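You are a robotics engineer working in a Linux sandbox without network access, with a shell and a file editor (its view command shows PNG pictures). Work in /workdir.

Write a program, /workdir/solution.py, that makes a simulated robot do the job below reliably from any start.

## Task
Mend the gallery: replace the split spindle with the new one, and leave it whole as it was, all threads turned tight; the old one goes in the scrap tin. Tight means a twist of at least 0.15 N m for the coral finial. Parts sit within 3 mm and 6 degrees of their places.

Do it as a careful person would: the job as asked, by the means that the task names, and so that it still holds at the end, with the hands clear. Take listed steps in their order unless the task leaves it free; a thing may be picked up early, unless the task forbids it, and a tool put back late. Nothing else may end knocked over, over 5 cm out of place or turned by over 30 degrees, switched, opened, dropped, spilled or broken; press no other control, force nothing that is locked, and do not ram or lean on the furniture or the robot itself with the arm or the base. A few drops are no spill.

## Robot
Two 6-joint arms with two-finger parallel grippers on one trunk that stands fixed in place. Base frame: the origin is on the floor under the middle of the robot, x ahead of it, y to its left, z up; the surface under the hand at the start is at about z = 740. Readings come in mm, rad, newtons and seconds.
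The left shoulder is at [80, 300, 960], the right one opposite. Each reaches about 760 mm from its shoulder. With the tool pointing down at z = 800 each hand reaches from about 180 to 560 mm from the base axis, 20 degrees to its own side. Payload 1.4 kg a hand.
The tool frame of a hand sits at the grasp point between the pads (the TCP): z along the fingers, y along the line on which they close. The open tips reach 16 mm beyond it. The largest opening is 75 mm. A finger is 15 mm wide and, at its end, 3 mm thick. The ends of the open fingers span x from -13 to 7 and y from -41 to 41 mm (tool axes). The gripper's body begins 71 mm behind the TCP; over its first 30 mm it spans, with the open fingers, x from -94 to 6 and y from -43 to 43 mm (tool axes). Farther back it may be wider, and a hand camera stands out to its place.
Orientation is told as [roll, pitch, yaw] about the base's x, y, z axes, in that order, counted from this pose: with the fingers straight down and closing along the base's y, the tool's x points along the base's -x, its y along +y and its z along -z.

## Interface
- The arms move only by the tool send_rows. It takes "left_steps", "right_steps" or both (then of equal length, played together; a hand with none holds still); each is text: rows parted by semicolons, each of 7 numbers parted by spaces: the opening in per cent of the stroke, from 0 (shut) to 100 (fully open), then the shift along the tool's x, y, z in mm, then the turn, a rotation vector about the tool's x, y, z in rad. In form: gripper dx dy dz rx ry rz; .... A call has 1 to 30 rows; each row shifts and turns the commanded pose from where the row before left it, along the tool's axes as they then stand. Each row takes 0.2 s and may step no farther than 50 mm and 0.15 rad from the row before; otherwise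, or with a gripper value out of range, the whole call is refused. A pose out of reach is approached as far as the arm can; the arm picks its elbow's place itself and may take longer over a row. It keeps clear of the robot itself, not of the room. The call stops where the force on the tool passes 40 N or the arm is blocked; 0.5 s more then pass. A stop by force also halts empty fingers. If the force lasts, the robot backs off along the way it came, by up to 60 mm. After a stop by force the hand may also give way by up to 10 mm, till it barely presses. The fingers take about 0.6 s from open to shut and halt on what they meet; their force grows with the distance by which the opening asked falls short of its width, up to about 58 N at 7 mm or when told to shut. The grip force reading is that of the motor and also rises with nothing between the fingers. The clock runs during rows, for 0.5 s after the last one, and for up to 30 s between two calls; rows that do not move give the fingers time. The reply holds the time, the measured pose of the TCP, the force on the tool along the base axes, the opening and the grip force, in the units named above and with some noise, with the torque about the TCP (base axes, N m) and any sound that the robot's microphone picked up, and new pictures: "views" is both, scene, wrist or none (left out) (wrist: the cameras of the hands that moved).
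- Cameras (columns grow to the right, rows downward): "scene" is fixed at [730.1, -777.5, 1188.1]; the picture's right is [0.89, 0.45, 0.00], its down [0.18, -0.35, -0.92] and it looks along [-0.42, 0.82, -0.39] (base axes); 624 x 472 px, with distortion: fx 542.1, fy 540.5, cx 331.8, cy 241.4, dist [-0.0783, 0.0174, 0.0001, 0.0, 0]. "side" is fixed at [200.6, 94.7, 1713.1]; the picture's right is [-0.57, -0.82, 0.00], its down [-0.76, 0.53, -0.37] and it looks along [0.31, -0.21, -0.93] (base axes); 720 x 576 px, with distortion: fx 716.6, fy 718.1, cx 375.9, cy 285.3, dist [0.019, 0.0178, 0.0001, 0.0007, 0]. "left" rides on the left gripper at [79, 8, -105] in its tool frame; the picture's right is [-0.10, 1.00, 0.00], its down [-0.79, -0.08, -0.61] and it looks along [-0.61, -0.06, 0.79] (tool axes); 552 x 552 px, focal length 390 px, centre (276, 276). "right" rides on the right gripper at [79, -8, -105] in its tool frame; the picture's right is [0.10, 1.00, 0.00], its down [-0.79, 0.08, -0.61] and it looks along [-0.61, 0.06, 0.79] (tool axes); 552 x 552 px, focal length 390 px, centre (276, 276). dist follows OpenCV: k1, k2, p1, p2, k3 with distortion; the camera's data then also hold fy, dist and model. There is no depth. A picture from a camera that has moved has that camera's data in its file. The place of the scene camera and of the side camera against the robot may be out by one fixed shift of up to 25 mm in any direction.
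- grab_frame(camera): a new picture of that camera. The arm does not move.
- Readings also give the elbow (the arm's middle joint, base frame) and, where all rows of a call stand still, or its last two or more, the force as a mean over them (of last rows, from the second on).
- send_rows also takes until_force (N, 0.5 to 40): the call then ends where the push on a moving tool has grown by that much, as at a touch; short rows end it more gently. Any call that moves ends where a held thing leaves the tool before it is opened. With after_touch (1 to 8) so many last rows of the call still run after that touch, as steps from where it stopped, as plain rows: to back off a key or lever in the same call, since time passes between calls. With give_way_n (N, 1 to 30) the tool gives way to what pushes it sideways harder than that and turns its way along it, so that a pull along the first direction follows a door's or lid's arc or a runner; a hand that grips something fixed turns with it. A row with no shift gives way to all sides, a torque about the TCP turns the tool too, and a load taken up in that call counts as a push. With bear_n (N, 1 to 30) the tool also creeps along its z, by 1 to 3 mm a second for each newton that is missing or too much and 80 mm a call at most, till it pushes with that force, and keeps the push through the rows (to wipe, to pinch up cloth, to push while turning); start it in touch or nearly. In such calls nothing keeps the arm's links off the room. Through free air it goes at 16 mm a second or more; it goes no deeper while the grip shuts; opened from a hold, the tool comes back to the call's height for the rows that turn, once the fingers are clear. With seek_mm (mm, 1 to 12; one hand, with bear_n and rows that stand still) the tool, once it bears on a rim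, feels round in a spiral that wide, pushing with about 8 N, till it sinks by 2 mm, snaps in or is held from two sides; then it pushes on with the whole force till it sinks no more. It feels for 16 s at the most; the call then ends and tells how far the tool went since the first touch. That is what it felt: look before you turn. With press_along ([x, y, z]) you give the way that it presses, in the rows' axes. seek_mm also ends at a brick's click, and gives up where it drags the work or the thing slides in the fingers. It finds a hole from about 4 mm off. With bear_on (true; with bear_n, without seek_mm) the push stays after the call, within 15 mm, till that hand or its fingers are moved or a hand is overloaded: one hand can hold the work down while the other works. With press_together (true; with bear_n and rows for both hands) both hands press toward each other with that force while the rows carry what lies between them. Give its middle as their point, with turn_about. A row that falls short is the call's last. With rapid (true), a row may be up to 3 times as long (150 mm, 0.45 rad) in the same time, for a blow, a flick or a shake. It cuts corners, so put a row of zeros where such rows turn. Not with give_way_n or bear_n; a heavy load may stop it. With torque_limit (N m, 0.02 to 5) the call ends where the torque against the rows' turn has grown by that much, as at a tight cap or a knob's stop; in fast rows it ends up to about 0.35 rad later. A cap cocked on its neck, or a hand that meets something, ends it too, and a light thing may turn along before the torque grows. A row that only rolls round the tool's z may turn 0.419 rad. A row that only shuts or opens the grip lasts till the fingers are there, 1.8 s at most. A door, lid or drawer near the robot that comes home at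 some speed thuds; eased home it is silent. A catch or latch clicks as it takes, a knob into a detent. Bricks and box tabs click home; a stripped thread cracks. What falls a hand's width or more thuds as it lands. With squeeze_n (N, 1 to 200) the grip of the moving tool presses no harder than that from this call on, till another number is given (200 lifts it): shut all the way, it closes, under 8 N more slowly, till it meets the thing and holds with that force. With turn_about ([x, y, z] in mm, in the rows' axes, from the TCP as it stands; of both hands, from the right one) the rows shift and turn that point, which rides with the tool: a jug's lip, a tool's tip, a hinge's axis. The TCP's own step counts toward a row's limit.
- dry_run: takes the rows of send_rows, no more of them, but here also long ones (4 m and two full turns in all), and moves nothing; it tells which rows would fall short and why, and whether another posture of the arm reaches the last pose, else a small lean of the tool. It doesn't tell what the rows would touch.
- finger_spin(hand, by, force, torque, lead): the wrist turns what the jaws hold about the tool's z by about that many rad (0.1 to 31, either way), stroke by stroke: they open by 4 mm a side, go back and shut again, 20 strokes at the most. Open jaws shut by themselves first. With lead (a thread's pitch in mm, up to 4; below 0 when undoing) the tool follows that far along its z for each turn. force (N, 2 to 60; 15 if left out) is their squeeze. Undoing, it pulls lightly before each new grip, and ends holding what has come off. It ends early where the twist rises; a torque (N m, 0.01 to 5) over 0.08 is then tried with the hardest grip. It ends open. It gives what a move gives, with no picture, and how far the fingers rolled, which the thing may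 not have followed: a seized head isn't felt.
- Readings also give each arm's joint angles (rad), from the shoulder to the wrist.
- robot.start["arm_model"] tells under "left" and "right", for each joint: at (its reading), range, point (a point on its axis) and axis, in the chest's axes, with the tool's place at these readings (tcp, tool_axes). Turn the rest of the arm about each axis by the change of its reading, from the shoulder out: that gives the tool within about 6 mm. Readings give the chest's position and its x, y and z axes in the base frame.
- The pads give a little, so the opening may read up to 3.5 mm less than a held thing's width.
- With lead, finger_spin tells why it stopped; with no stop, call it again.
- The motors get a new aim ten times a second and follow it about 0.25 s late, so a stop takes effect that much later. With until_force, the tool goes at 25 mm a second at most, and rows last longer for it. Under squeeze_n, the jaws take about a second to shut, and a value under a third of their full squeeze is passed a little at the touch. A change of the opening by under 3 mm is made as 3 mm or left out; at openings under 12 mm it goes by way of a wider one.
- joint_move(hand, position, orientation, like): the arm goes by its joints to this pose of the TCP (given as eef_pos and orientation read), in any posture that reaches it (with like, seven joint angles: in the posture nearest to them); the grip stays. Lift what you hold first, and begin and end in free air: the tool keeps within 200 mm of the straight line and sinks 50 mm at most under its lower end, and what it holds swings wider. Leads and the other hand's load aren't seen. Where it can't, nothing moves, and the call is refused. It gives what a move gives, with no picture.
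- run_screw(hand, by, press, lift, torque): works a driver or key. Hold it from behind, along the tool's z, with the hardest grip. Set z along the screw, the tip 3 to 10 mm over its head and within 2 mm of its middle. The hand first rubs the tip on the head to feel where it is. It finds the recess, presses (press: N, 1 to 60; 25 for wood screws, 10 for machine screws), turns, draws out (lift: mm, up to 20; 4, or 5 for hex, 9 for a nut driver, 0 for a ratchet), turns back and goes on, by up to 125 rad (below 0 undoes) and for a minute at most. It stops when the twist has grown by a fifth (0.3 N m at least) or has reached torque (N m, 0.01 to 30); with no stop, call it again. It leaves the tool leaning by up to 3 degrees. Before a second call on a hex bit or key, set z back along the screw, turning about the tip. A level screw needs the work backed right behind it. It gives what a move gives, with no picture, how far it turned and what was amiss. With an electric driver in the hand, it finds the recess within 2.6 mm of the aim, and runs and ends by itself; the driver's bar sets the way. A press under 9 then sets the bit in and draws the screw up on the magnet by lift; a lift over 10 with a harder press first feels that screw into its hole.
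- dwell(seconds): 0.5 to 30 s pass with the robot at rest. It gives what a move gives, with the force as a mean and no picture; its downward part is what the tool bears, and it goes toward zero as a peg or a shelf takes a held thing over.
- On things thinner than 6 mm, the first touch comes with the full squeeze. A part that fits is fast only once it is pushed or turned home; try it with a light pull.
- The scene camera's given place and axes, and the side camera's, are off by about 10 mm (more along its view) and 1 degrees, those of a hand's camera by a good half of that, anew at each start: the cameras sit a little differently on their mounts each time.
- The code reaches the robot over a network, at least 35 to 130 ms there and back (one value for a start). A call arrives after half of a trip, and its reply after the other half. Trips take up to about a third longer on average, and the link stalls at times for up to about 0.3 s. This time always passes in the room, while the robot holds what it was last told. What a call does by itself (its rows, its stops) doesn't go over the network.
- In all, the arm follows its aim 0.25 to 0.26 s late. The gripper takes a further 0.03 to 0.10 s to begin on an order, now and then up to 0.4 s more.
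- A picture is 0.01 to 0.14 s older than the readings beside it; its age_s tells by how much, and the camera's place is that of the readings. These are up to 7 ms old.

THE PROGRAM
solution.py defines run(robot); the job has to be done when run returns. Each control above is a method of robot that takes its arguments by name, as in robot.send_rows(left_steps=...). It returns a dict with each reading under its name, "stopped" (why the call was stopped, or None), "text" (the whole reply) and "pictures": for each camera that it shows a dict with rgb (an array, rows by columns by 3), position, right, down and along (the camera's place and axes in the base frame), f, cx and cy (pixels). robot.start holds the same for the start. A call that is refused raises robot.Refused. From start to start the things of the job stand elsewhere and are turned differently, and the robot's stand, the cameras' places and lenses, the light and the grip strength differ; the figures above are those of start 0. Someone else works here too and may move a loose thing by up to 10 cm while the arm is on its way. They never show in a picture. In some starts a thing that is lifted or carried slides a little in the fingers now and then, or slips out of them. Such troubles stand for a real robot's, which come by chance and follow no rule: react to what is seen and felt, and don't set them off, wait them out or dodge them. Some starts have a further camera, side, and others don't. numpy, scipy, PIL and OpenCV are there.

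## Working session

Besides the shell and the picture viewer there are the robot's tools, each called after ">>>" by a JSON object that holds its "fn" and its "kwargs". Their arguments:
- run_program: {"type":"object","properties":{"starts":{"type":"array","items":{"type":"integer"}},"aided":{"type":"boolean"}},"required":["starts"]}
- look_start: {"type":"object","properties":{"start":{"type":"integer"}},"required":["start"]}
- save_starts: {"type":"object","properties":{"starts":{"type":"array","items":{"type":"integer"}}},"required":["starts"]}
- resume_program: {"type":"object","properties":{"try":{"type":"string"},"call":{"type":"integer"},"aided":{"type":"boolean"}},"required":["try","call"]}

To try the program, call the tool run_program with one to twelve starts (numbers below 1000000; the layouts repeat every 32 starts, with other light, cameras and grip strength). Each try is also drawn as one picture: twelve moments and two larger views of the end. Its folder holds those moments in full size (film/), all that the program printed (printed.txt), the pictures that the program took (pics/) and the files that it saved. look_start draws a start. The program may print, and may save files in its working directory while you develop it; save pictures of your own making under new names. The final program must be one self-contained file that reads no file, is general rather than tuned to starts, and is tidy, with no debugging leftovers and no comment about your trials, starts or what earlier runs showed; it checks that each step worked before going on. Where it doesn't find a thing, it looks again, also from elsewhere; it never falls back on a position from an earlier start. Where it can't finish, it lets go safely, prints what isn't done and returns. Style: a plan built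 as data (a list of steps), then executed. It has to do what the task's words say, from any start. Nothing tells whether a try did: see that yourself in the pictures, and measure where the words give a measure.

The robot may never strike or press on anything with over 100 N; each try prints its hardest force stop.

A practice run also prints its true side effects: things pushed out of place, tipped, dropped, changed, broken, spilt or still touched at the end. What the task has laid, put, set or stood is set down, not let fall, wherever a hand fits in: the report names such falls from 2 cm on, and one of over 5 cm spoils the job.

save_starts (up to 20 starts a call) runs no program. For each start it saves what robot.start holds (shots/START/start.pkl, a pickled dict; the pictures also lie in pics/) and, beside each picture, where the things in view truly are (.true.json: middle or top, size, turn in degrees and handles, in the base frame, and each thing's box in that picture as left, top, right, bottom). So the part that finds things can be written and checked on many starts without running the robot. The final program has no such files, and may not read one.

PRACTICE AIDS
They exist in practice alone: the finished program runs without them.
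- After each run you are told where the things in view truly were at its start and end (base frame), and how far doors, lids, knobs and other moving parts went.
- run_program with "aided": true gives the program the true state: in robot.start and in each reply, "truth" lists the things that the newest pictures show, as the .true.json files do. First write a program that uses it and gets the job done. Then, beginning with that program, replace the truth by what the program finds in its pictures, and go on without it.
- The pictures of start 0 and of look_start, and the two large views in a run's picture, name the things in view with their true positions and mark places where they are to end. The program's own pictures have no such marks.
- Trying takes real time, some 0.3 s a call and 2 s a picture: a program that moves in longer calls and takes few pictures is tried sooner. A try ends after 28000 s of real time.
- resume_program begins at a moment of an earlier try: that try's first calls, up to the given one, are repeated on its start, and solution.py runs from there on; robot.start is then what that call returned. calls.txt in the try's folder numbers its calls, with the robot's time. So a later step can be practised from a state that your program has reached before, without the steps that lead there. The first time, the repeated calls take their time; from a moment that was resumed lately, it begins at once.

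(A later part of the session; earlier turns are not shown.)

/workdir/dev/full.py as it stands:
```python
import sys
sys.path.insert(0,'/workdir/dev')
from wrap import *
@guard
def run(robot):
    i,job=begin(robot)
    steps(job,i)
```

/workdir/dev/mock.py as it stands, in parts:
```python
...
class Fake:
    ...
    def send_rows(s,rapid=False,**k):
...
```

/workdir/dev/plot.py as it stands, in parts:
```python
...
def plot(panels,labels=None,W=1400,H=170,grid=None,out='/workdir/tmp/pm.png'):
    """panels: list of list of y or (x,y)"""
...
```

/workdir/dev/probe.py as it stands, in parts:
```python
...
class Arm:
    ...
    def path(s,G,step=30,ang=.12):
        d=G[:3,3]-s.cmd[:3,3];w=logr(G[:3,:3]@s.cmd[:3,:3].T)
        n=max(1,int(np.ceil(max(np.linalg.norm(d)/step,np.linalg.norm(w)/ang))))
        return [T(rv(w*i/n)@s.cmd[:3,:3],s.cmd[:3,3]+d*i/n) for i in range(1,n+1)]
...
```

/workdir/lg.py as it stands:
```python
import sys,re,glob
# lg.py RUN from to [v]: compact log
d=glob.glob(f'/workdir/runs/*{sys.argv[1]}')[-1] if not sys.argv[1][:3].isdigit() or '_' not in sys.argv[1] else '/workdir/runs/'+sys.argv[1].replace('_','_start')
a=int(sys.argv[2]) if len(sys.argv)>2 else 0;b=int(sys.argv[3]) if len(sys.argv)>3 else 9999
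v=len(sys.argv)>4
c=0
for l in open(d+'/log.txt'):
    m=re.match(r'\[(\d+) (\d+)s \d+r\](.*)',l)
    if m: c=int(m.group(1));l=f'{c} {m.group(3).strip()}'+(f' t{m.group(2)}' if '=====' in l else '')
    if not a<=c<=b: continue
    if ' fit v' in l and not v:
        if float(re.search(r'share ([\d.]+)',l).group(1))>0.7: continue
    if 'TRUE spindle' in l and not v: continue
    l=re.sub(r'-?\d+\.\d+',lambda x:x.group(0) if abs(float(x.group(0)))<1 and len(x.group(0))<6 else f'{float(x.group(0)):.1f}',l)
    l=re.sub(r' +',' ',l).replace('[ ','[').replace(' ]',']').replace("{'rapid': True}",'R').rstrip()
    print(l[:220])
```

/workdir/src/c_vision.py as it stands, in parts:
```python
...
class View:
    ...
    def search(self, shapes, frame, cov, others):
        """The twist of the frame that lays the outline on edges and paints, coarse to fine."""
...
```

```bash
cd /workdir; grep "=====" runs/017_start192/log.txt | cut -c1-60 | tr '\n' ' '; echo; for s in 192 193 194 195 196 199 205 215; do echo $s moving $(grep -c "  moving" runs/017_start$s/log.txt) pics $(ls runs/017_start$s/v*.png | wc -l) $(tail -1 runs/017_start$s/log.txt); done; du -sh runs; df -h . | tail -1
```

```text
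[0 0s 1r] ===== 0 find_gallery [] real 1 [24 35s 47r] ===== 1 find_split_spindle [] real 47 [26 39s 53r] ===== 2 find_new_spindle [] real 53 [28 45s 62r] ===== 3 unscrew ['right finial', [(-135, -75, 4 [158 232s 430r] ===== 4 take_off ['right collar', [(-135, -7 [182 268s 503r] ===== 5 unscrew ['left finial', [(-135, -75, [308 471s 961r] ===== 6 take_off ['left collar', [(-135, -75 [346 516s 1075r] ===== 7 take_off ['cap', [(0, -150, 8)]] re [386 560s 1162r] ===== 8 take_off ['rail', [(0, -150, 17)]]  [434 609s 1257r] ===== 9 find_tin [] real 1257 [437 619s 1267r] ===== 10 scrap ['split spindle'] real 1267 [472 663s 1372r] ===== 11 put_on ['new spindle'] real 1372 [512 721s 1519r] ===== 12 put_on ['rail'] real 1519 [614 821s 1728r] ===== 13 put_on ['cap'] real 1728 [686 899s 1874r] ===== 14 put_on ['left collar'] real 1874 [758 972s 2084r] ===== 15 screw_on ['left finial'] real 2084 [1269 1571s 3402r] ===== 16 put_on ['right collar'] real 340 [1340 1678s 3555r] ===== end real 3555 cpu 133 
192 moving 452 pics 543 [1340 1678s 3555r] ===== end real 3555 cpu 133
193 moving 101 pics 254 [603 1034s 2417r] ===== end real 2417 cpu 101
194 moving 109 pics 201 [504 811s 1818r] ===== end real 1818 cpu 72
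195 moving 166 pics 307 [762 1237s 2775r] ===== end real 2775 cpu 106
196 moving 131 pics 220 [550 866s 1902r] ===== end real 1902 cpu 85
199 moving 101 pics 270 [660 1156s 2469r] ===== end real 2469 cpu 104
205 moving 160 pics 311 [762 1242s 2947r] ===== end real 2947 cpu 100
215 moving 116 pics 254 [659 1080s 2200r] ===== end real 2200 cpu 81
2.8G	runs
/dev/vda        252G  4.5G   77G   6% /
```

```bash
cd /workdir && for s in 192 195 205; do grep "  moving" runs/017_start$s/log.txt | awk '{printf "%.1f ",$NF}' | cut -c1-500; echo; done; python3 lg.py 017_192 1269 1300 | cut -c1-170
```

```text
0.7 0.7 0.7 0.7 0.7 0.7 1.0 0.6 0.6 1.0 0.9 0.9 0.8 1.2 1.0 1.0 0.8 0.8 0.6 0.7 0.8 0.8 1.0 0.9 0.9 1.1 1.1 1.1 1.7 1.0 1.0 0.9 0.7 0.7 0.8 0.8 0.8 0.9 1.0 0.9 1.1 0.9 0.9 0.7 0.7 0.8 0.9 1.0 0.9 0.8 0.8 0.8 0.9 0.9 0.9 1.0 0.8 0.8 0.7 0.7 0.6 0.7 0.7 0.6 0.8 0.6 0.6 1.2 0.8 0.7 0.7 1.2 0.9 0.9 0.9 0.7 0.7 1.0 0.7 0.7 1.0 0.7 0.7 0.7 0.7 0.7 1.1 0.9 0.8 1.1 0.9 0.9 0.6 0.6 0.6 0.6 0.6 0.8 0.7 0.8 0.9 0.9 0.8 0.7 0.7 0.7 0.8 0.8 0.8 0.7 0.6 0.9 1.0 1.0 0.8 0.8 0.9 0.9 0.9 0.9 0.9 0.8 1.0 0.7 0.8 

1.1 0.7 0.8 0.7 0.7 0.8 0.8 1.0 0.6 0.7 0.6 0.7 0.6 0.6 0.9 0.8 0.7 1.0 1.1 1.1 1.1 0.9 0.8 1.2 1.2 1.2 0.7 1.0 1.0 1.1 1.1 1.1 0.9 0.9 0.9 1.3 1.4 1.3 0.8 0.6 0.7 0.7 0.7 0.7 0.7 0.9 0.8 0.7 0.6 0.7 0.7 0.8 0.7 0.6 0.6 0.7 0.7 0.8 0.8 0.7 0.8 0.7 0.7 0.7 0.7 0.8 0.8 0.7 0.7 0.7 0.7 0.6 0.6 0.7 0.7 0.6 0.7 1.0 0.7 0.7 0.7 0.9 0.8 0.8 1.2 0.8 0.7 0.7 0.6 0.7 0.7 0.7 0.6 1.0 0.7 0.7 0.7 0.7 0.7 0.8 0.8 0.7 0.6 0.9 1.4 0.7 0.7 0.6 0.6 0.7 0.7 0.7 0.6 0.8 0.6 0.9 1.0 1.0 0.6 0.7 0.6 0.7 0.8 0.9 1.0 

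0.8 0.9 0.9 0.7 0.7 0.8 1.0 0.9 0.9 1.1 1.1 1.1 0.9 0.9 0.8 0.9 1.1 1.1 0.6 0.6 0.7 1.0 0.7 0.7 1.0 1.0 1.0 0.9 1.0 0.9 0.7 0.7 0.7 1.0 0.9 0.9 1.0 0.9 1.0 0.8 1.2 1.1 0.9 1.0 0.9 0.9 0.9 1.0 0.9 1.3 0.9 0.9 0.9 1.1 1.1 0.9 0.9 0.9 1.0 0.9 0.9 1.1 0.7 0.7 1.0 1.0 1.0 1.0 0.8 0.8 1.0 1.0 1.0 0.7 0.8 0.7 0.9 0.9 0.9 0.9 0.8 0.8 0.6 0.6 0.8 0.7 0.6 0.6 0.7 0.6 0.7 0.7 0.7 0.6 0.7 0.6 0.7 0.7 0.7 0.8 1.4 0.6 0.7 0.7 0.7 0.7 0.8 0.6 0.7 0.7 0.7 0.8 0.6 0.6 0.6 0.7 0.7 0.7 1.0 1.0 0.9 1.0 1.0 1.0 0.7 

1269 r screw_on<attempt 8 pad [-136.3 11.3 198.3] err [2.6 6.6 6.8] F [-1.4 0.1 -0.6] [0.02 -0.01 0.] op 38.5 0.1
1269 ===== 16 put_on ['right collar'] real 3402 t1571
1270 r travel<take 25 pad [262.7 -139.9 49.9] err [-0.79 0.03 9.3] F [0.3 0. 0.] [-0.02 0.02 0.06] op 38.5 0.1
1271 fit v519 brass 1 share 0.65 n 125 off [0.99 0.33 -0.04 -0.07 -0. 0.01]
1271 confirm right collar [264.4 -139.8 -0.13 -0.15 -0. -14.9]
1272 r take<fetch 11 pad [264.9 -139.7 22.8] err [0.37 -0.08 11.2] F [-0.5 -0.3 -0.5] [-0.04 0.01 -0.01] op 38.5 0.1
1273 fit v520 brass 1 share 0.69 n 143 off [0.35 0.08 -0.11 -0.22 0.06 -0.01]
1273 confirm right collar [264.8 -139.8 -0.24 -0.38 0.03 -14.9]
1274 r take<fetch 10 pad [265.9 -139.3 21.0] err [0.89 0.03 11.4] F [-0.6 0.2 0.4] [0. 0.05 -0.04] op 38.5 0.0
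1275 confirm right collar [264.8 -139.9 -0.33 -0.6 0.07 -14.9]
1276 r take<fetch 10 pad [265.4 -140.8 17.9] err [0.59 -1.4 10.2] F [-0.8 0. 0.2] [-0.06 -0.04 -0.01] op 38.5 0.1
1277 confirm right collar [264.3 -140.9 -0.68 -0.53 0.02 -14.9]
1278 r take<fetch 10 pad [263.8 -141.3 16.2] err [-0.19 -0.97 10.6] F [1.3 -0.6 -0.4] [0.03 0.01 0.02] op 38.5 0.1
1279 confirm right collar [264.5 -139.2 -0.53 -0.42 -0.03 -14.9]
1280 r take<fetch 1 pad [264.4 -141.4 17.3] err [0.41 -0.96 11.8] F [0.5 -0.4 0.4] [0. 0.02 0.01] op 17.5 0.1 {'squeeze_n': 200}
1280 TROUBLE the fingers have missed the right collar ['attempt', 'put_on', 'fetch', 'take']
1282 r recover<attempt 1 pad [265.0 -140.8 16.3] err [1.5 2.3 13.9] F [-0.7 -0.7 -0.7] [-0.01 0.01 -0.01] op 38.5 0.1 {'squeeze_n': 200}
1283 r recover<attempt 9 pad [265.7 -139.4 69.3] err [0.61 1.5 13.0] F [-0.4 0. -1.2] [0.02 -0.02 0.] op 38.5 0.2
1285 r travel<views_of 10 pad [272.7 -125.2 85.2] err [0.4 1.3 11.8] F [-1. 0.7 0.1] [0. 0.03 -0.04] op 74.5 0.0
1286 spot right collar [264.5 -139.3 -0.62 -0.28 -0.17 -14.9] 0.9
1287 r travel<take 11 pad [265.0 -138.5 51.8] err [0.34 0.46 11.7] F [-0.1 -0.6 0.2] [0.04 0.01 -0.01] op 37.4 0.1
1288 moving 0.7
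1290 fit v526 brass 1 share 0.68 n 124 off [0.41 0.07 -0.01 -0.05 -0. 0.]
1290 confirm right collar [264.9 -139.2 -0.63 -0.33 -0.18 -14.9]
1291 r take<fetch 11 pad [266. -139.3 22.0] err [0.98 -0.37 11.0] F [-0.6 0.3 0.7] [0.02 0.01 -0.01] op 37.4 0.1
1292 confirm right collar [265.0 -139.3 -0.71 -0.52 -0.1 -14.9]
1293 r take<fetch 10 pad [265.5 -140.1 20.3] err [0.54 -1.2 11.1] F [0.8 1.4 1.] [0.01 -0.01 0.] op 37.4 0.0
1294 confirm right collar [265.3 -139.5 -0.71 -0.58 -0.05 -14.9]
1295 r take<fetch 10 pad [265.7 -140.4 17.5] err [0.47 -1.6 10.1] F [-1. 0.4 0.5] [-0.01 -0.04 -0.06] op 37.4 0.1
1296 confirm right collar [265.4 -139.2 -0.51 -0.34 -0.06 -14.9]
1297 r take<fetch 10 pad [266.2 -139.1 16.4] err [0.88 -0.92 10.7] F [-0.1 0.5 0.6] [-0.02 -0.02 0.04] op 37.4 0.1
1298 confirm right collar [265.3 -139.4 -0.6 -0.23 -0.09 -14.9]
1299 r take<fetch 1 pad [265.7 -138.8 17.1] err [0.39 -0.62 11.4] F [0.3 -0.3 0.8] [-0.01 -0.01 -0.01] op 17.5 0.2 {'squeeze_n': 200}
1299 TROUBLE the fingers have missed the right collar ['attempt', 'put_on', 'fetch', 'take']
```

```bash
cd /workdir && cat > dev/errs.py <<'E'
import re,sys,glob,numpy as np
sys.path.insert(0,'/workdir/dev')
from plot import plot
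P=[]
for s in sys.argv[1:]:
    side=s[-1];R=[]
    for l in open('/workdir/runs/'+s[:-1].replace('_','_start')+'/log.txt'):
        m=re.match(r'\[(\d+) .*?\] (\w) \w+<.* err \[(.*?)\]',l)
        if m and m.group(2)==side: R.append([int(m.group(1)),*map(float,m.group(3).split())])
    R=np.array(R);P.append([(R[:,0],R[:,k].clip(-15,15)) for k in (1,2,3)])
plot(P,H=200)
E
python3 dev/errs.py 017_192r 017_195r 017_215r 017_193l; grep -h '!!' runs/017_*/log.txt | cut -c1-250
```

```text
[432 758s 1553r]    !! send_rows stopped in row 8 (left hand): the held thing left the tool; the commanded pose is now the measured one ['stopped in row 8 (left hand): the held thing left the tool; the commanded pose is now the measured one']
[491 793s 1766r]    !! send_rows None ['heard: thud']
[500 804s 1803r]    !! send_rows stopped in row 11 (right hand): the held thing left the tool; the commanded pose is now the measured one ['heard: thud', 'stopped in row 11 (right hand): the held thing left the tool; the commanded pose is now the mea
[645 1129s 2430r]    !! send_rows stopped in row 11 (right hand): the held thing left the tool; the commanded pose is now the measured one ['stopped in row 11 (right hand): the held thing left the tool; the commanded pose is now the measured one']
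```

View /workdir/tmp/pm.png

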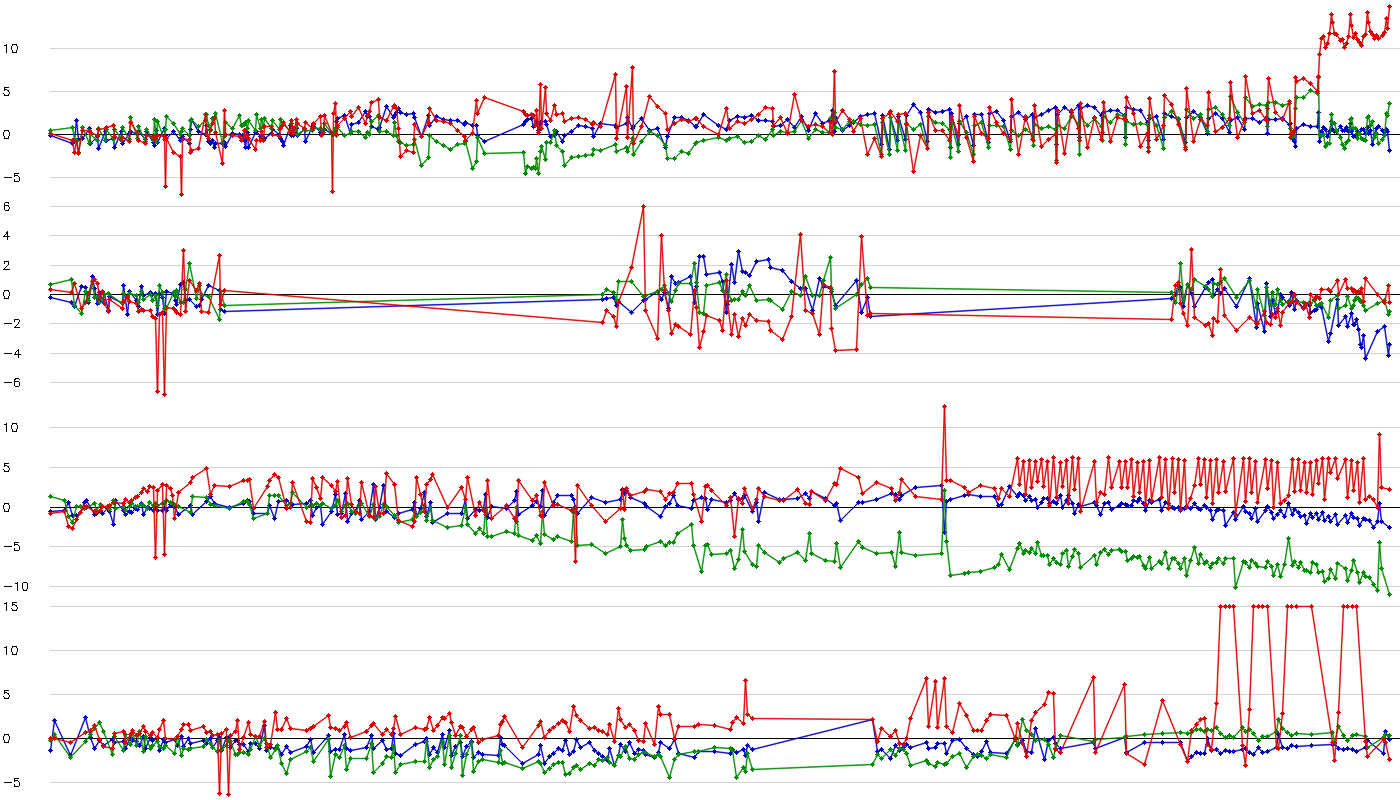

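```bash
cd /workdir && cat > solution.py <<'E'
import os,re
def run(robot):
    n=int(re.search(r'start(\d+)',os.getcwd()).group(1))
    def show(r): print(r['left_eef_pos'],r['left_orientation'],r['right_eef_pos'],r['right_orientation'])
    show(robot.start)
    for k in range(6):
        r=robot.send_rows(left_steps=';'.join(['100 0.04 0 0 0 0 0.0004']*30),right_steps=';'.join(['100 0.4 0 0 0 0 0.004']*30))
    show(r)
    for k in range(60):
        r=robot.send_rows(left_steps='100 0.04 0 0 0 0 0.0004',right_steps='100 -0.4 0 0 0 0 -0.004')
    show(r)
E
```

```text
(no output)
```

>>> {"fn": "run_program", "kwargs": {"starts": [192], "aided": true}}

```text
start 192: the program ran to its end; ended at 85 s after 66 calls; force stops 0; side effects: none; picture: runs/018_start192/film.png
truly, at the start (base frame, mm): spindle middle [508.0, -70.0, 822.0], turned -90.0 degrees; spindle middle [488.0, -425.0, 796.0], turned -90.0 degrees; spindle middle [508.0, -160.0, 822.0], turned -90.0 degrees; spindle middle [508.0, -205.0, 822.0], turned -90.0 degrees; spindle middle [508.0, -250.0, 822.0], turned -90.0 degrees; gallery rail middle [508.0, -160.0, 859.0], turned -90.0 degrees; oak capping strip middle [508.0, -160.0, 870.0], turned -90.0 degrees; brass collar middle [508.0, -20.0, 878.0], turned -90.0 degrees; brass collar middle [508.0, -300.0, 878.0], turned -90.0 degrees; coral finial middle [508.0, -20.0, 899.0], turned -90.0 degrees; coral finial middle [508.0, -300.0, 899.0], turned -90.0 degrees; split spindle middle [508.0, -115.0, 822.0], turned -90.0 degrees; scrap tray top [528.0, 140.0, 756.0], turned -90.0 degrees; repair work board middle [443.0, -160.0, 753.0], turned -90.0 degrees; dresser gallery middle [473.0, -160.0, 822.0],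 turned -90.0 degrees; scrap tin middle [528.0, 140.0, 764.0], turned -90.0 degrees
truly, at the end (base frame, mm): spindle middle [508.0, -70.0, 822.0], turned -90.0 degrees; spindle middle [488.0, -425.0, 796.0], turned -90.0 degrees; spindle middle [508.0, -160.0, 822.0], turned -90.0 degrees; spindle middle [508.0, -205.0, 822.0], turned -90.0 degrees; spindle middle [508.0, -250.0, 822.0], turned -90.0 degrees; gallery rail middle [508.0, -160.0, 859.0], turned -90.0 degrees; oak capping strip middle [508.0, -160.0, 870.0], turned -90.0 degrees; brass collar middle [508.0, -20.0, 878.0], turned -90.0 degrees; brass collar middle [508.0, -300.0, 878.0], turned -90.0 degrees; coral finial middle [508.0, -20.0, 899.0], turned -90.0 degrees; coral finial middle [508.0, -300.0, 899.0], turned -90.0 degrees; split spindle middle [508.0, -115.0, 822.0], turned -90.0 degrees; scrap tray top [528.0, 140.0, 756.0], turned -90.0 degrees; repair work board middle [443.0, -160.0, 753.0], turned -90.0 degrees; dresser gallery middle [473.0, -160.0, 822.0], turned -90.0 degrees; scrap tin middle [528.0, 140.0, 764.0], turned -90.0 degrees
[396.4, 299.5, 883.8] [0.005, 0.002, -0.009] [397.3, -302.0, 883.6] [-0.004, -0.002, 0.0]
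[396.2, 299.9, 883.8] [0.005, 0.003, -0.064] [332.7, -277.8, 883.0] [-0.003, 0.0, -0.721]
[396.3, 299.9, 883.8] [0.004, 0.003, -0.086] [350.9, -290.6, 883.2] [-0.002, -0.004, -0.487]
```

```bash
cd /workdir && cat > solution.py <<'E'
def run(robot):
    def show(r): print(r['left_eef_pos'],r['left_orientation'],r['right_eef_pos'],r['right_orientation'])
    t=';'.join(['100 0 0 0 0 0 0.131']*6)
    show(robot.send_rows(left_steps=t,right_steps=t))
    for k in range(6):
        r=robot.send_rows(left_steps=';'.join(['100 0.06 0 0 0 0 0']*30),right_steps=';'.join(['100 0.14 0 0 0 0 0']*30))
    show(r)
E
```

```text
(no output)
```

>>> {"fn": "run_program", "kwargs": {"starts": [192], "aided": true}}

```text
start 192: the program ran to its end; ended at 41 s after 7 calls; force stops 0; side effects: none; picture: runs/019_start192/film.png
truly, at the start (base frame, mm): spindle middle [508.0, -70.0, 822.0], turned -90.0 degrees; spindle middle [488.0, -425.0, 796.0], turned -90.0 degrees; spindle middle [508.0, -160.0, 822.0], turned -90.0 degrees; spindle middle [508.0, -205.0, 822.0], turned -90.0 degrees; spindle middle [508.0, -250.0, 822.0], turned -90.0 degrees; gallery rail middle [508.0, -160.0, 859.0], turned -90.0 degrees; oak capping strip middle [508.0, -160.0, 870.0], turned -90.0 degrees; brass collar middle [508.0, -20.0, 878.0], turned -90.0 degrees; brass collar middle [508.0, -300.0, 878.0], turned -90.0 degrees; coral finial middle [508.0, -20.0, 899.0], turned -90.0 degrees; coral finial middle [508.0, -300.0, 899.0], turned -90.0 degrees; split spindle middle [508.0, -115.0, 822.0], turned -90.0 degrees; scrap tray top [528.0, 140.0, 756.0], turned -90.0 degrees; repair work board middle [443.0, -160.0, 753.0], turned -90.0 degrees; dresser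 gallery middle [473.0, -160.0, 822.0], turned -90.0 degrees; scrap tin middle [528.0, 140.0, 764.0], turned -90.0 degrees
truly, at the end (base frame, mm): spindle middle [508.0, -70.0, 822.0], turned -90.0 degrees; spindle middle [488.0, -425.0, 796.0], turned -90.0 degrees; spindle middle [508.0, -160.0, 822.0], turned -90.0 degrees; spindle middle [508.0, -205.0, 822.0], turned -90.0 degrees; spindle middle [508.0, -250.0, 822.0], turned -90.0 degrees; gallery rail middle [508.0, -160.0, 859.0], turned -90.0 degrees; oak capping strip middle [508.0, -160.0, 870.0], turned -90.0 degrees; brass collar middle [508.0, -20.0, 878.0], turned -90.0 degrees; brass collar middle [508.0, -300.0, 878.0], turned -90.0 degrees; coral finial middle [508.0, -20.0, 899.0], turned -90.0 degrees; coral finial middle [508.0, -300.0, 899.0], turned -90.0 degrees; split spindle middle [508.0, -115.0, 822.0], turned -90.0 degrees; scrap tray top [528.0, 140.0, 756.0], turned -90.0 degrees; repair work board middle [443.0, -160.0, 753.0], turned -90.0 degrees; dresser gallery middle [473.0, -160.0, 822.0], turned -90.0 degrees; scrap tin middle [528.0, 140.0, 764.0], turned -90.0 degrees
[396.4, 300.8, 882.6] [0.0, 0.005, -0.785] [397.3, -301.7, 882.5] [-0.005, 0.004, -0.778]
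[384.1, 311.3, 883.0] [-0.002, 0.009, -0.794] [384.8, -290.6, 882.8] [-0.007, 0.005, -0.784]
```

```bash
cd /workdir; ls; wc -l src/*.py dev/wrap.py dev/full.py
```

```text
dev
lg.py
lst.py
lv.py
mont.py
ov.py
pics
pm.py
runs
shots
solution.py
src
start0
tmp
  208 src/a_geometry.py
  113 src/b_things.py
  192 src/c_vision.py
  403 src/d_arm.py
  637 src/e_job.py
   88 dev/wrap.py
    7 dev/full.py
 1648 total
```

```bash
cd /workdir; cat src/d_arm.py
```

```text
# ---------------------------------------------------------------- the arms

class Part:
    """A loose thing: its home, the berths where it may wait, and where it was last known to be."""

    def __init__(self, name, kind, home):
        self.name, self.kind, self.home, self.pose = name, kind, home, home
        self.shapes = [(kind.solid, SAME)] + [(hole(3.3), shift(x, 0, kind.solid.high[2])) for x in kind.holes]
        self.held, self.lost, self.berths = False, False, []

    @property
    def seated(self):
        return self.pose is self.home and not self.held and self.kind is not TIN

    @property
    def lying(self):
        return lean(self.pose) > 30

    def over_home(self, pose):
        return norm((pose - self.home)[:2, 3]) < 8 and lean(pose) < 30


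class Scene:
    def __init__(self):
        self.parts, self.arms, self.touches = {}, [], 0

    def add(self, name, kind, home):
        self.parts[name] = Part(name, kind, home)

    def shapes(self, wanted):
        return [shape for part in self.parts.values() if not part.held and wanted(part)
                for shape in moved(part.pose, TIN_SHELL if part.kind is TIN else part.shapes)]

    def everything(self, but=None):
        return GALLERY + BOARD + FITTINGS + self.shapes(lambda part: part is not but)

    def ground(self, xs, ys, but=None):
        """The highest points of the scene at these places."""
        sky = np.array([0, 0, 20000])
        rays = unit(np.c_[xs, ys, np.zeros_like(xs)] - sky)
        depth, _ = cast(moved(shift(*-sky), self.everything(but) + SURROUNDS), rays)
        return sky + rays * np.minimum(depth, 20100)[:, None]

    def free_berths(self, part):
        """Those of a part's berths that have the most room round them."""
        berths = shift(*np.transpose(part.berths))
        others = self.shapes(lambda other: other is not part and not other.seated)
        room = clearance(others, berths, part_balls(part, SAME), 22)
        return berths[room > room.max() - 1]


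class Chain:
    """An arm's six joints as the robot describes them."""
    MOVING = [0, 1, 3, 4, 5, 6]

    def __init__(self, start, side):
        model, chest = start['arm_model'][side], np.array(start['chest position'])
        self.rest, self.limits, points, axes = (
            np.array(model[key])[self.MOVING] for key in ('at', 'range', 'point', 'axis'))
        self.points, self.axes = points + chest, unit(axes)
        self.screws = np.zeros((6, 4, 4))
        self.screws[:, :3, :3] = np.cross(np.eye(3), self.axes[:, None])
        self.screws[:, :3, 3] = np.cross(self.points, self.axes)
        self.tool = twist(np.r_[model['tcp'] + chest,
                                Rotation.from_matrix(np.transpose(model['tool_axes'])).as_rotvec()])
        upper_arm, forearm = unit(np.diff(points[1:4], axis=0))
        self.limits[2, 0] = self.rest[2] - np.arccos(upper_arm @ forearm) + 0.2

    def links(self, joints):
        angles = (joints - self.rest)[..., None, None]
        turns = SAME + np.sin(angles) * self.screws + (1 - np.cos(angles)) * (self.screws @ self.screws)
        links = [turns[..., 0, :, :]]
        for index in range(1, 6):
            links.append(links[-1] @ turns[..., index, :, :])
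        return np.stack(links, -3)

    def forward(self, joints):
        return self.links(joints)[..., -1, :, :] @ self.tool

    def inverse(self, goals, near=None):
        """The joints for these poses, and by how much they miss them."""
        joints = np.tile(self.rest if near is None else near, goals.shape[:-2] + (1,))
        if near is None:
            bearing = goals[..., :2, 3] - self.points[0, :2]
            joints[..., 0], joints[..., 5] = np.arctan2(bearing[..., 1], bearing[..., 0]), 0
        for _ in range(30):
            links = self.links(joints)
            pose = links[..., -1, :, :] @ self.tool
            miss = np.concatenate([(goals - pose)[..., :3, 3], 200 * untwist(goals @ inv(pose))[..., 3:]], -1)
            if abs(miss).max() < 0.02:
                break
            axes = (links[..., :3, :3] @ self.axes[..., None])[..., 0]
            points = (links[..., :3, :3] @ self.points[..., None])[..., 0] + links[..., :3, 3]
            slope = np.concatenate([np.cross(axes, pose[..., None, :3, 3] - points), 200 * axes], -1)
            step = np.linalg.solve(slope @ np.swapaxes(slope, -1, -2) + 25 * np.eye(6),
                                   slope @ miss[..., None])[..., 0]
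            step /= np.maximum(1, abs(step).max(-1, keepdims=True) / 0.4)
            joints = np.clip(joints + step, *self.limits.T)
        return joints, norm(miss, axis=-1)


# How far the true arm may differ from its readings: the pose of its base, the zeros of its joints,
# their play, which changes as the arm moves, and the pose of the fingers on the wrist. Last comes
# the drift of the board in the gallery's frame, since the gallery stands loose on it.
BASE, ZEROS, PLAY, WRIST, DRIFT = (slice(first, first + 6) for first in range(0, 30, 6))
DOUBT = np.r_[25, 25, 6, np.radians([0.7, 0.7, 7]), np.radians([0.5, 0.6, 0.6, 4, 3, 3]),
              np.radians([0.1, 0.1, 0.15, 0.25, 0.25, 0.2]), 1, 1, 1, np.radians([0.6, 0.6, 0.6]),
              0.8, 0.8, 0.01, np.radians([0.002, 0.002, 0.3])]
FRICTION_LAG = np.radians([0.22, 0.4, 0.35, 0.3, 0.3, 0.28])
TAKE_UP = np.radians([0.4, 0, 0, 0, 0.5, 0.5])
WRIST_POINT = (-44, 0, -190)
EASE = (6, 4)    # speeds are averaged over so many rows, lest the springy joints be set swinging


class Arm:
    def __init__(self, robot, side, scene):
        self.robot, self.side, self.scene = robot, side, scene
        self.chain = Chain(robot.start, side)
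        self.base, self.errors, self.cov = SAME, 0 * DOUBT, np.diag(DOUBT ** 2)
        self.opening, self.part, self.hold, self.at_work = STROKE, None, None, False
        self.take_readings(robot.start)
        self.start_afresh(self.joints)
        self.looked_from, self.touches_seen = self.joints, 0
        self.mount = self.find_fingers(robot.start['pictures'][side])

    # ------------------------------------------------------------ readings and true poses

    def read(self, name):
        return np.array(self.reply[f'{self.side}_{name}'])

    def take_readings(self, reply):
        self.reply = reply
        turned = Rotation.from_euler('xyz', self.read('orientation')).as_rotvec()
        self.joints, _ = self.chain.inverse(twist(np.r_[self.read('eef_pos'), turned]) @ DOWN,
                                            self.read('joint angles')[Chain.MOVING])

    def start_afresh(self, joints):
        """Drop the gathered rows, and go on from the joints that the arm is now told."""
        self.aim, self.told = joints, self.chain.forward(joints)
        self.lead, self.rows = np.zeros(6), []

    def stand(self, errors):
        """The robot's frame in that of the gallery."""
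        return twist(errors[..., DRIFT]) @ twist(errors[..., BASE]) @ self.base

    def pose_at(self, joints, errors=None):
        errors = self.errors if errors is None else errors
        read = self.chain.forward(joints + errors[..., ZEROS] + errors[..., PLAY])
        return self.stand(errors) @ read @ twist(errors[..., WRIST])

    @property
    def pose(self):
        return self.pose_at(self.joints)

    @property
    def eye(self):
        """The gallery's frame in that of the camera."""
        return self.mount @ inv(self.pose)

    @property
    def load(self):
        """The pose of the held part."""
        return self.pose @ self.hold

    @property
    def shoulder(self):
        return carry(self.base, self.chain.points[0])

    def grips(self, part):
        return abs(self.read('opening') - part.kind.width + 1.2) < 2.2 and self.read('gripper_force') > 4

    def take_up(self, part, pose):
        self.part, self.hold, part.held = part, inv(self.pose) @ pose, True

    def put_down(self, pose):
        self.part.pose, self.part.held, self.part = pose, False, None

    def joints_for(self, poses, near=None):
        """The joints for these true poses, and how far they stay from their limits (below 0: no way)."""
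        true, miss = self.chain.inverse(inv(self.stand(self.errors)) @ poses @ inv(twist(self.errors[WRIST])), near)
        joints = true - self.errors[ZEROS] - self.errors[PLAY]
        low, high = self.chain.limits.T
        margin = np.minimum(np.minimum(true, joints) - low, high - np.maximum(true, joints))
        margin[..., 2] = 0.6 * (margin[..., 2] - 0.2)    # a nearly straight arm is unsteady
        return joints, np.where(miss < 0.5, margin.min(-1), -1)

    # ------------------------------------------------------------ looking

    def find_fingers(self, picture):
        """The tool frame as the hand's camera truly sees it."""
        view = View(picture)
        mount = self.read_mount = inv(view.place) @ self.chain.forward(self.joints)
        for breadth in (1.0, 0.3):
            fit = view.fit(moved(mount, finger_shapes(self.read('opening'), 2)), SAME,
                           spread((4, 4, 10), 0.6 * breadth), [(PALM, mount @ shift(z=2))], 1.2, breadth)
            mount = fit.pose @ mount
        return mount

    def picture(self):
        """A picture of the hand's camera, taken with the arm at rest."""
        for _ in range(3):
            view = View(self.robot.grab_frame(camera=self.side)['pictures'][self.side])
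            before, now = self.chain.forward(self.joints), view.place @ self.read_mount
            self.joints, _ = self.chain.inverse(now, self.joints)
            if norm((now - before)[:3, 3]) < 0.6:
                break
            log('  moving', norm((now - before)[:3, 3]))
            self.take_readings(self.robot.dwell(seconds=0.5))
        return view

    def in_the_way(self):
        """The hands and what they hold, in the camera's frame."""
        shapes = []
        for arm in self.scene.arms:
            if arm is self or arm.part:
                hand = finger_shapes(arm.read('opening')) + [(PALM, SAME)]
                hand += moved(arm.hold, arm.part.shapes) if arm.part else []
                shapes += moved(self.eye @ arm.pose, hand)
        return shapes

    def learn(self, marks, others, bearing, breadth):
        """Fit landmarks to the newest picture and correct the errors that have a bearing on them."""
        back = inv(self.pose_at(self.joints, bearing * self.errors))
        nudged = self.pose_at(self.joints, bearing * (self.errors + 1e-4 * np.eye(len(DOUBT))))
        slope = -untwist(back @ nudged).T / 1e-4
        expected = slope @ self.cov @ slope.T + spread(0.25, 0.08)
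        others = moved(self.eye, others) + self.in_the_way()
        fit = self.view.fit(moved(back, marks), self.mount, 4 * expected, others, breadth=0.7 * breadth)
        if not fit.sure:
            return fit
        weight = fit.weight / 3 + 1e-4 * inv(expected)
        measured = np.linalg.solve(3 * weight, (fit.weight + inv(4 * expected)) @ fit.offset)
        gain = self.cov @ slope.T @ inv(expected + inv(weight))
        self.errors = self.errors + gain @ measured
        self.cov = self.cov - gain @ slope @ self.cov
        return fit

    def look(self, view=None, breadth=1.0):
        """Take a picture and learn from it where the hand truly is; tell whether it shows the gallery."""
        self.view = view or self.picture()
        keep, on_board = np.ones((2, len(DOUBT)))
        keep[PLAY], on_board[DRIFT] = 0.9 * np.exp(-abs(self.joints - self.looked_from).sum()), 0
        growth = 1 - keep ** 2
        growth[DRIFT] = min(0.03 + 0.4 * (self.scene.touches - self.touches_seen), 4)
        self.errors, self.looked_from, self.touches_seen = self.errors * keep, self.joints, self.scene.touches
        self.cov = self.cov * np.outer(keep, keep)

        gallery = GALLERY + self.scene.shapes(lambda part: part.seated and not part.lost)
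        rest = FITTINGS + self.scene.shapes(lambda part: not part.seated or part.lost)
        for _ in range(1 if view else 2):
            self.cov = self.cov + np.diag(growth * DOUBT ** 2)
            fits = [self.learn(gallery, BOARD + rest, 1, breadth)]
            if fits[0].sure or not view:
                fits.append(self.learn(BOARD, gallery + rest, on_board, 1.0))
            if next((fit.sure for fit in fits if fit.sure or fit.count > 100), True):
                break
            growth[PLAY] = growth[DRIFT] = 16
        return fits[0].sure

    def sight(self, part, pose, cov, about=None):
        """Look for a part near a pose in the newest picture: the fit, with its pose in the gallery."""
        about = inv(pose) @ shift(*carry(pose, part.kind.middle)) if about is None else about
        own = [solid for solid, _ in part.shapes] if part.held else []
        others = moved(self.eye, self.scene.everything(but=part))
        others += [shape for shape in self.in_the_way() if shape[0] not in own]
        fit = self.view.fit(moved(inv(about), part.shapes), self.eye @ pose @ about, cov, others, 1.5)
        fit.pose = inv(self.eye) @ fit.pose @ inv(about)
        return fit

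    def sightings(self, part):
        """Fits of a part wherever the newest picture suggests that it rests."""
        places = self.scene.ground(*np.mgrid[-520:521:5, -290:116:5].reshape(2, -1), but=part)
        places = shift(*places[self.view.shows(carry(self.eye, places))].T)
        others, balls = self.scene.everything(but=part), part_balls(part, SAME)
        guesses = []
        for stance in part.kind.stances:
            poses = (places @ stance)[clearance(others, places @ stance, balls, 0) > -4]
            scores = self.view.scan(part.shapes, self.eye @ poses) if len(poses) else np.zeros(0)
            for _ in range(min(4, len(poses))):
                guesses.append((scores.max(), poses[scores.argmax()]))
                scores[norm((poses - guesses[-1][1])[:, :3, 3], axis=1) < 15] = -1
        fits = [self.sight(part, pose, spread((4, 4, 0.7), (5, 5, 5) if lean(pose) > 30 else (0.3, 0.3, 2)))
                for _, pose in sorted(guesses, key=lambda guess: -guess[0])[:12]]
        return [fit for fit in fits if clearance(others, fit.pose[None], balls, 0) > -4]

    def look_at_load(self, witness=None):
        """Measure in the newest picture, of this hand or another, how the held part sits in the fingers."""
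        cov = spread((4, 0.2, 0.6), (0.2, 2, 0.15)) if witness else spread((3, 0.5, 3), (1.5, 6, 1.5))
        fit = (witness or self).sight(self.part, self.load, cov, inv(self.hold) @ shift(*PAD))
        if fit.share > SEEN:
            self.hold = inv(self.pose) @ fit.pose
        return fit.share > SEEN

    # ------------------------------------------------------------ moving: rows gather until go()

    def pause(self, rows=1):
        self.rows += [(self.aim + self.lead, self.opening)] * rows
        return self

    def grip(self, opening):
        self.opening = opening
        self.scene.touches += 1
        return self.pause()

    def follow(self, path, pace=36.0, swing=0.12, ease=()):
        """Along a path of joints, at most so many mm and rad a row, leading the friction."""
        path = np.vstack([self.aim, path])
        steps = inv(self.chain.forward(path[:-1])) @ self.chain.forward(path[1:])
        marks = np.array([(0, 0, 0), WRIST_POINT])
        times = np.r_[0, np.cumsum(np.maximum(norm(carry(steps, marks) - marks, axis=2).max(1) / pace,
                                              norm(untwist(steps)[:, 3:], axis=1) / swing) + 1e-6)]
        speeds = np.ones(int(np.ceil(times[-1] * 0.98)))
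        for rows in ease:
            speeds = np.convolve(speeds, np.ones(rows))
        ticks = np.cumsum(speeds) / speeds.sum() * times[-1]
        for joints in np.transpose([np.interp(ticks, times, joint) for joint in path.T]):
            self.lead = np.clip(self.lead + 2 * (joints - self.aim), -FRICTION_LAG, FRICTION_LAG)
            self.aim = joints
            self.pause()
        return self

    def glide(self, *poses, **speed):
        """Through the poses in straight lines."""
        path = [self.aim]
        for here, there in zip((self.pose_at(self.aim), *poses), poses):
            line = here @ twist(np.linspace(0, 1, 7)[1:, None] * untwist(inv(here) @ there))
            path += list(self.joints_for(line, path[-1])[0])
        return self.follow(path, **speed)

    def descend(self, pose, height=9):
        """Come down on a pose so that every joint ends on a known side of its friction."""
        self.follow([self.joints_for(shift(z=height) @ pose, self.aim)[0] + TAKE_UP], pace=15, ease=[4])
        return self.glide(shift(z=height - 5) @ pose, pose, pace=5, ease=[5])

    def rise(self, height, pace=10):
        return self.glide(shift(z=height) @ self.pose, pace=pace, ease=[4])

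    def go(self, **options):
        """Send the gathered rows."""
        rows, self.rows = self.rows, []
        for first in range(0, len(rows), 30):
            joints, openings = map(np.array, zip(*rows[first:first + 30]))
            poses = self.chain.forward(joints)
            steps = untwist(inv(np.concatenate([[self.told], poses[:-1]])) @ poses)
            text = ';'.join(' '.join(f'{number:.6f}' for number in row)
                            for row in np.c_[openings * 100 / STROKE, steps])
            self.take_readings(self.robot.send_rows(**{f'{self.side}_steps': text}, **options))
            self.told = poses[-1]
            if self.reply['stopped'] or 'out of reach' in self.reply['text']:
                self.start_afresh(self.joints)
                if self.reply['stopped'] or norm((self.told - poses[-1])[:3, 3]) > 8:
                    raise Trouble(self.reply['stopped'] or f'the {self.side} arm fell short')

    def bulk(self):
        """A solid round the whole arm and its hand."""
        joints = [carry(link, point) for link, point in zip(self.chain.links(self.joints), self.chain.points)]
        points = np.vstack([carry(self.stand(self.errors), joints), carry(self.pose, HAND_BALLS[:, :3])])
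        return Hull((points[:, None] + 80 * np.r_[np.eye(3), -np.eye(3)]).reshape(-1, 3), 'none')

    def obstacles(self, but=None):
        shapes = self.scene.everything(but) + SURROUNDS + moved(self.stand(self.errors), TRUNK)
        for arm in self.scene.arms:
            if arm is not self and arm.part:
                shapes += [(arm.bulk(), SAME)] + moved(arm.load, arm.part.shapes)
        return shapes

    def travel(self, pose=None, joints=None):
        """Go to a pose through free air, by the shortest of many ways that keeps clear."""
        goal = self.joints_for(pose)[0] if joints is None else joints
        balls = np.vstack([HAND_BALLS, finger_balls(self.read('opening'))] +
                          ([part_balls(self.part, self.hold)] if self.part else []))
        obstacles, ends = self.obstacles(), np.array([self.aim, goal])
        room = clearance(obstacles, self.pose_at(ends), balls)
        random = np.random.default_rng(0)
        ways = [ends] + [np.array([self.aim, *(np.linspace(*ends, 9)[stops] + raised), goal])
                         for size in np.linspace(0.05, 0.6, 40) for stops in ([4], [1, 7], [0, 8])
                         for raised in [size * (random.normal(size=6) * [0.2, 0.5, 0.5, 0.5, 0.1, 0.3] + [0, -1, 0, 0.6, 0, 0])]]
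        best = None
        for way in sorted(ways, key=lambda way: norm(np.diff(way, axis=0), axis=1).sum()):
            way[1:-1] = np.clip(way[1:-1], *(self.chain.limits + [0.1, -0.1]).T)
            path = np.vstack([np.linspace(a, b, int(abs(b - a).max() / 0.03) + 2) for a, b in zip(way, way[1:])])
            poses = self.pose_at(path)
            from_ends = norm(poses[:, None, :3, 3] - poses[[0, -1], :3, 3], axis=2)
            wanted = np.minimum(18, (room - 1 + from_ends / 6).min(1))
            lack = (wanted - clearance(obstacles, poses, balls)).max()
            if best is None or lack < best[0]:
                best = lack, path
            if lack <= 0:
                break
        if best[0] > 12:
            raise Trouble(f'the {self.side} arm found no free way')
        self.follow(best[1], pace=30 if self.part else 36, ease=EASE).go()


def part_balls(part, hold):
    """Balls that fill a held part, in the tool frame."""
    solid = part.kind.solid
    radius = np.median(solid.high - solid.low) / 2
    half = np.maximum((solid.high - solid.low) / 2 - radius, 0)
    line = (solid.low + solid.high) / 2 + np.linspace(-half, half, int(2 * half.max() / radius) + 2)
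    return np.c_[carry(hold, line), np.full(len(line), radius)]
```

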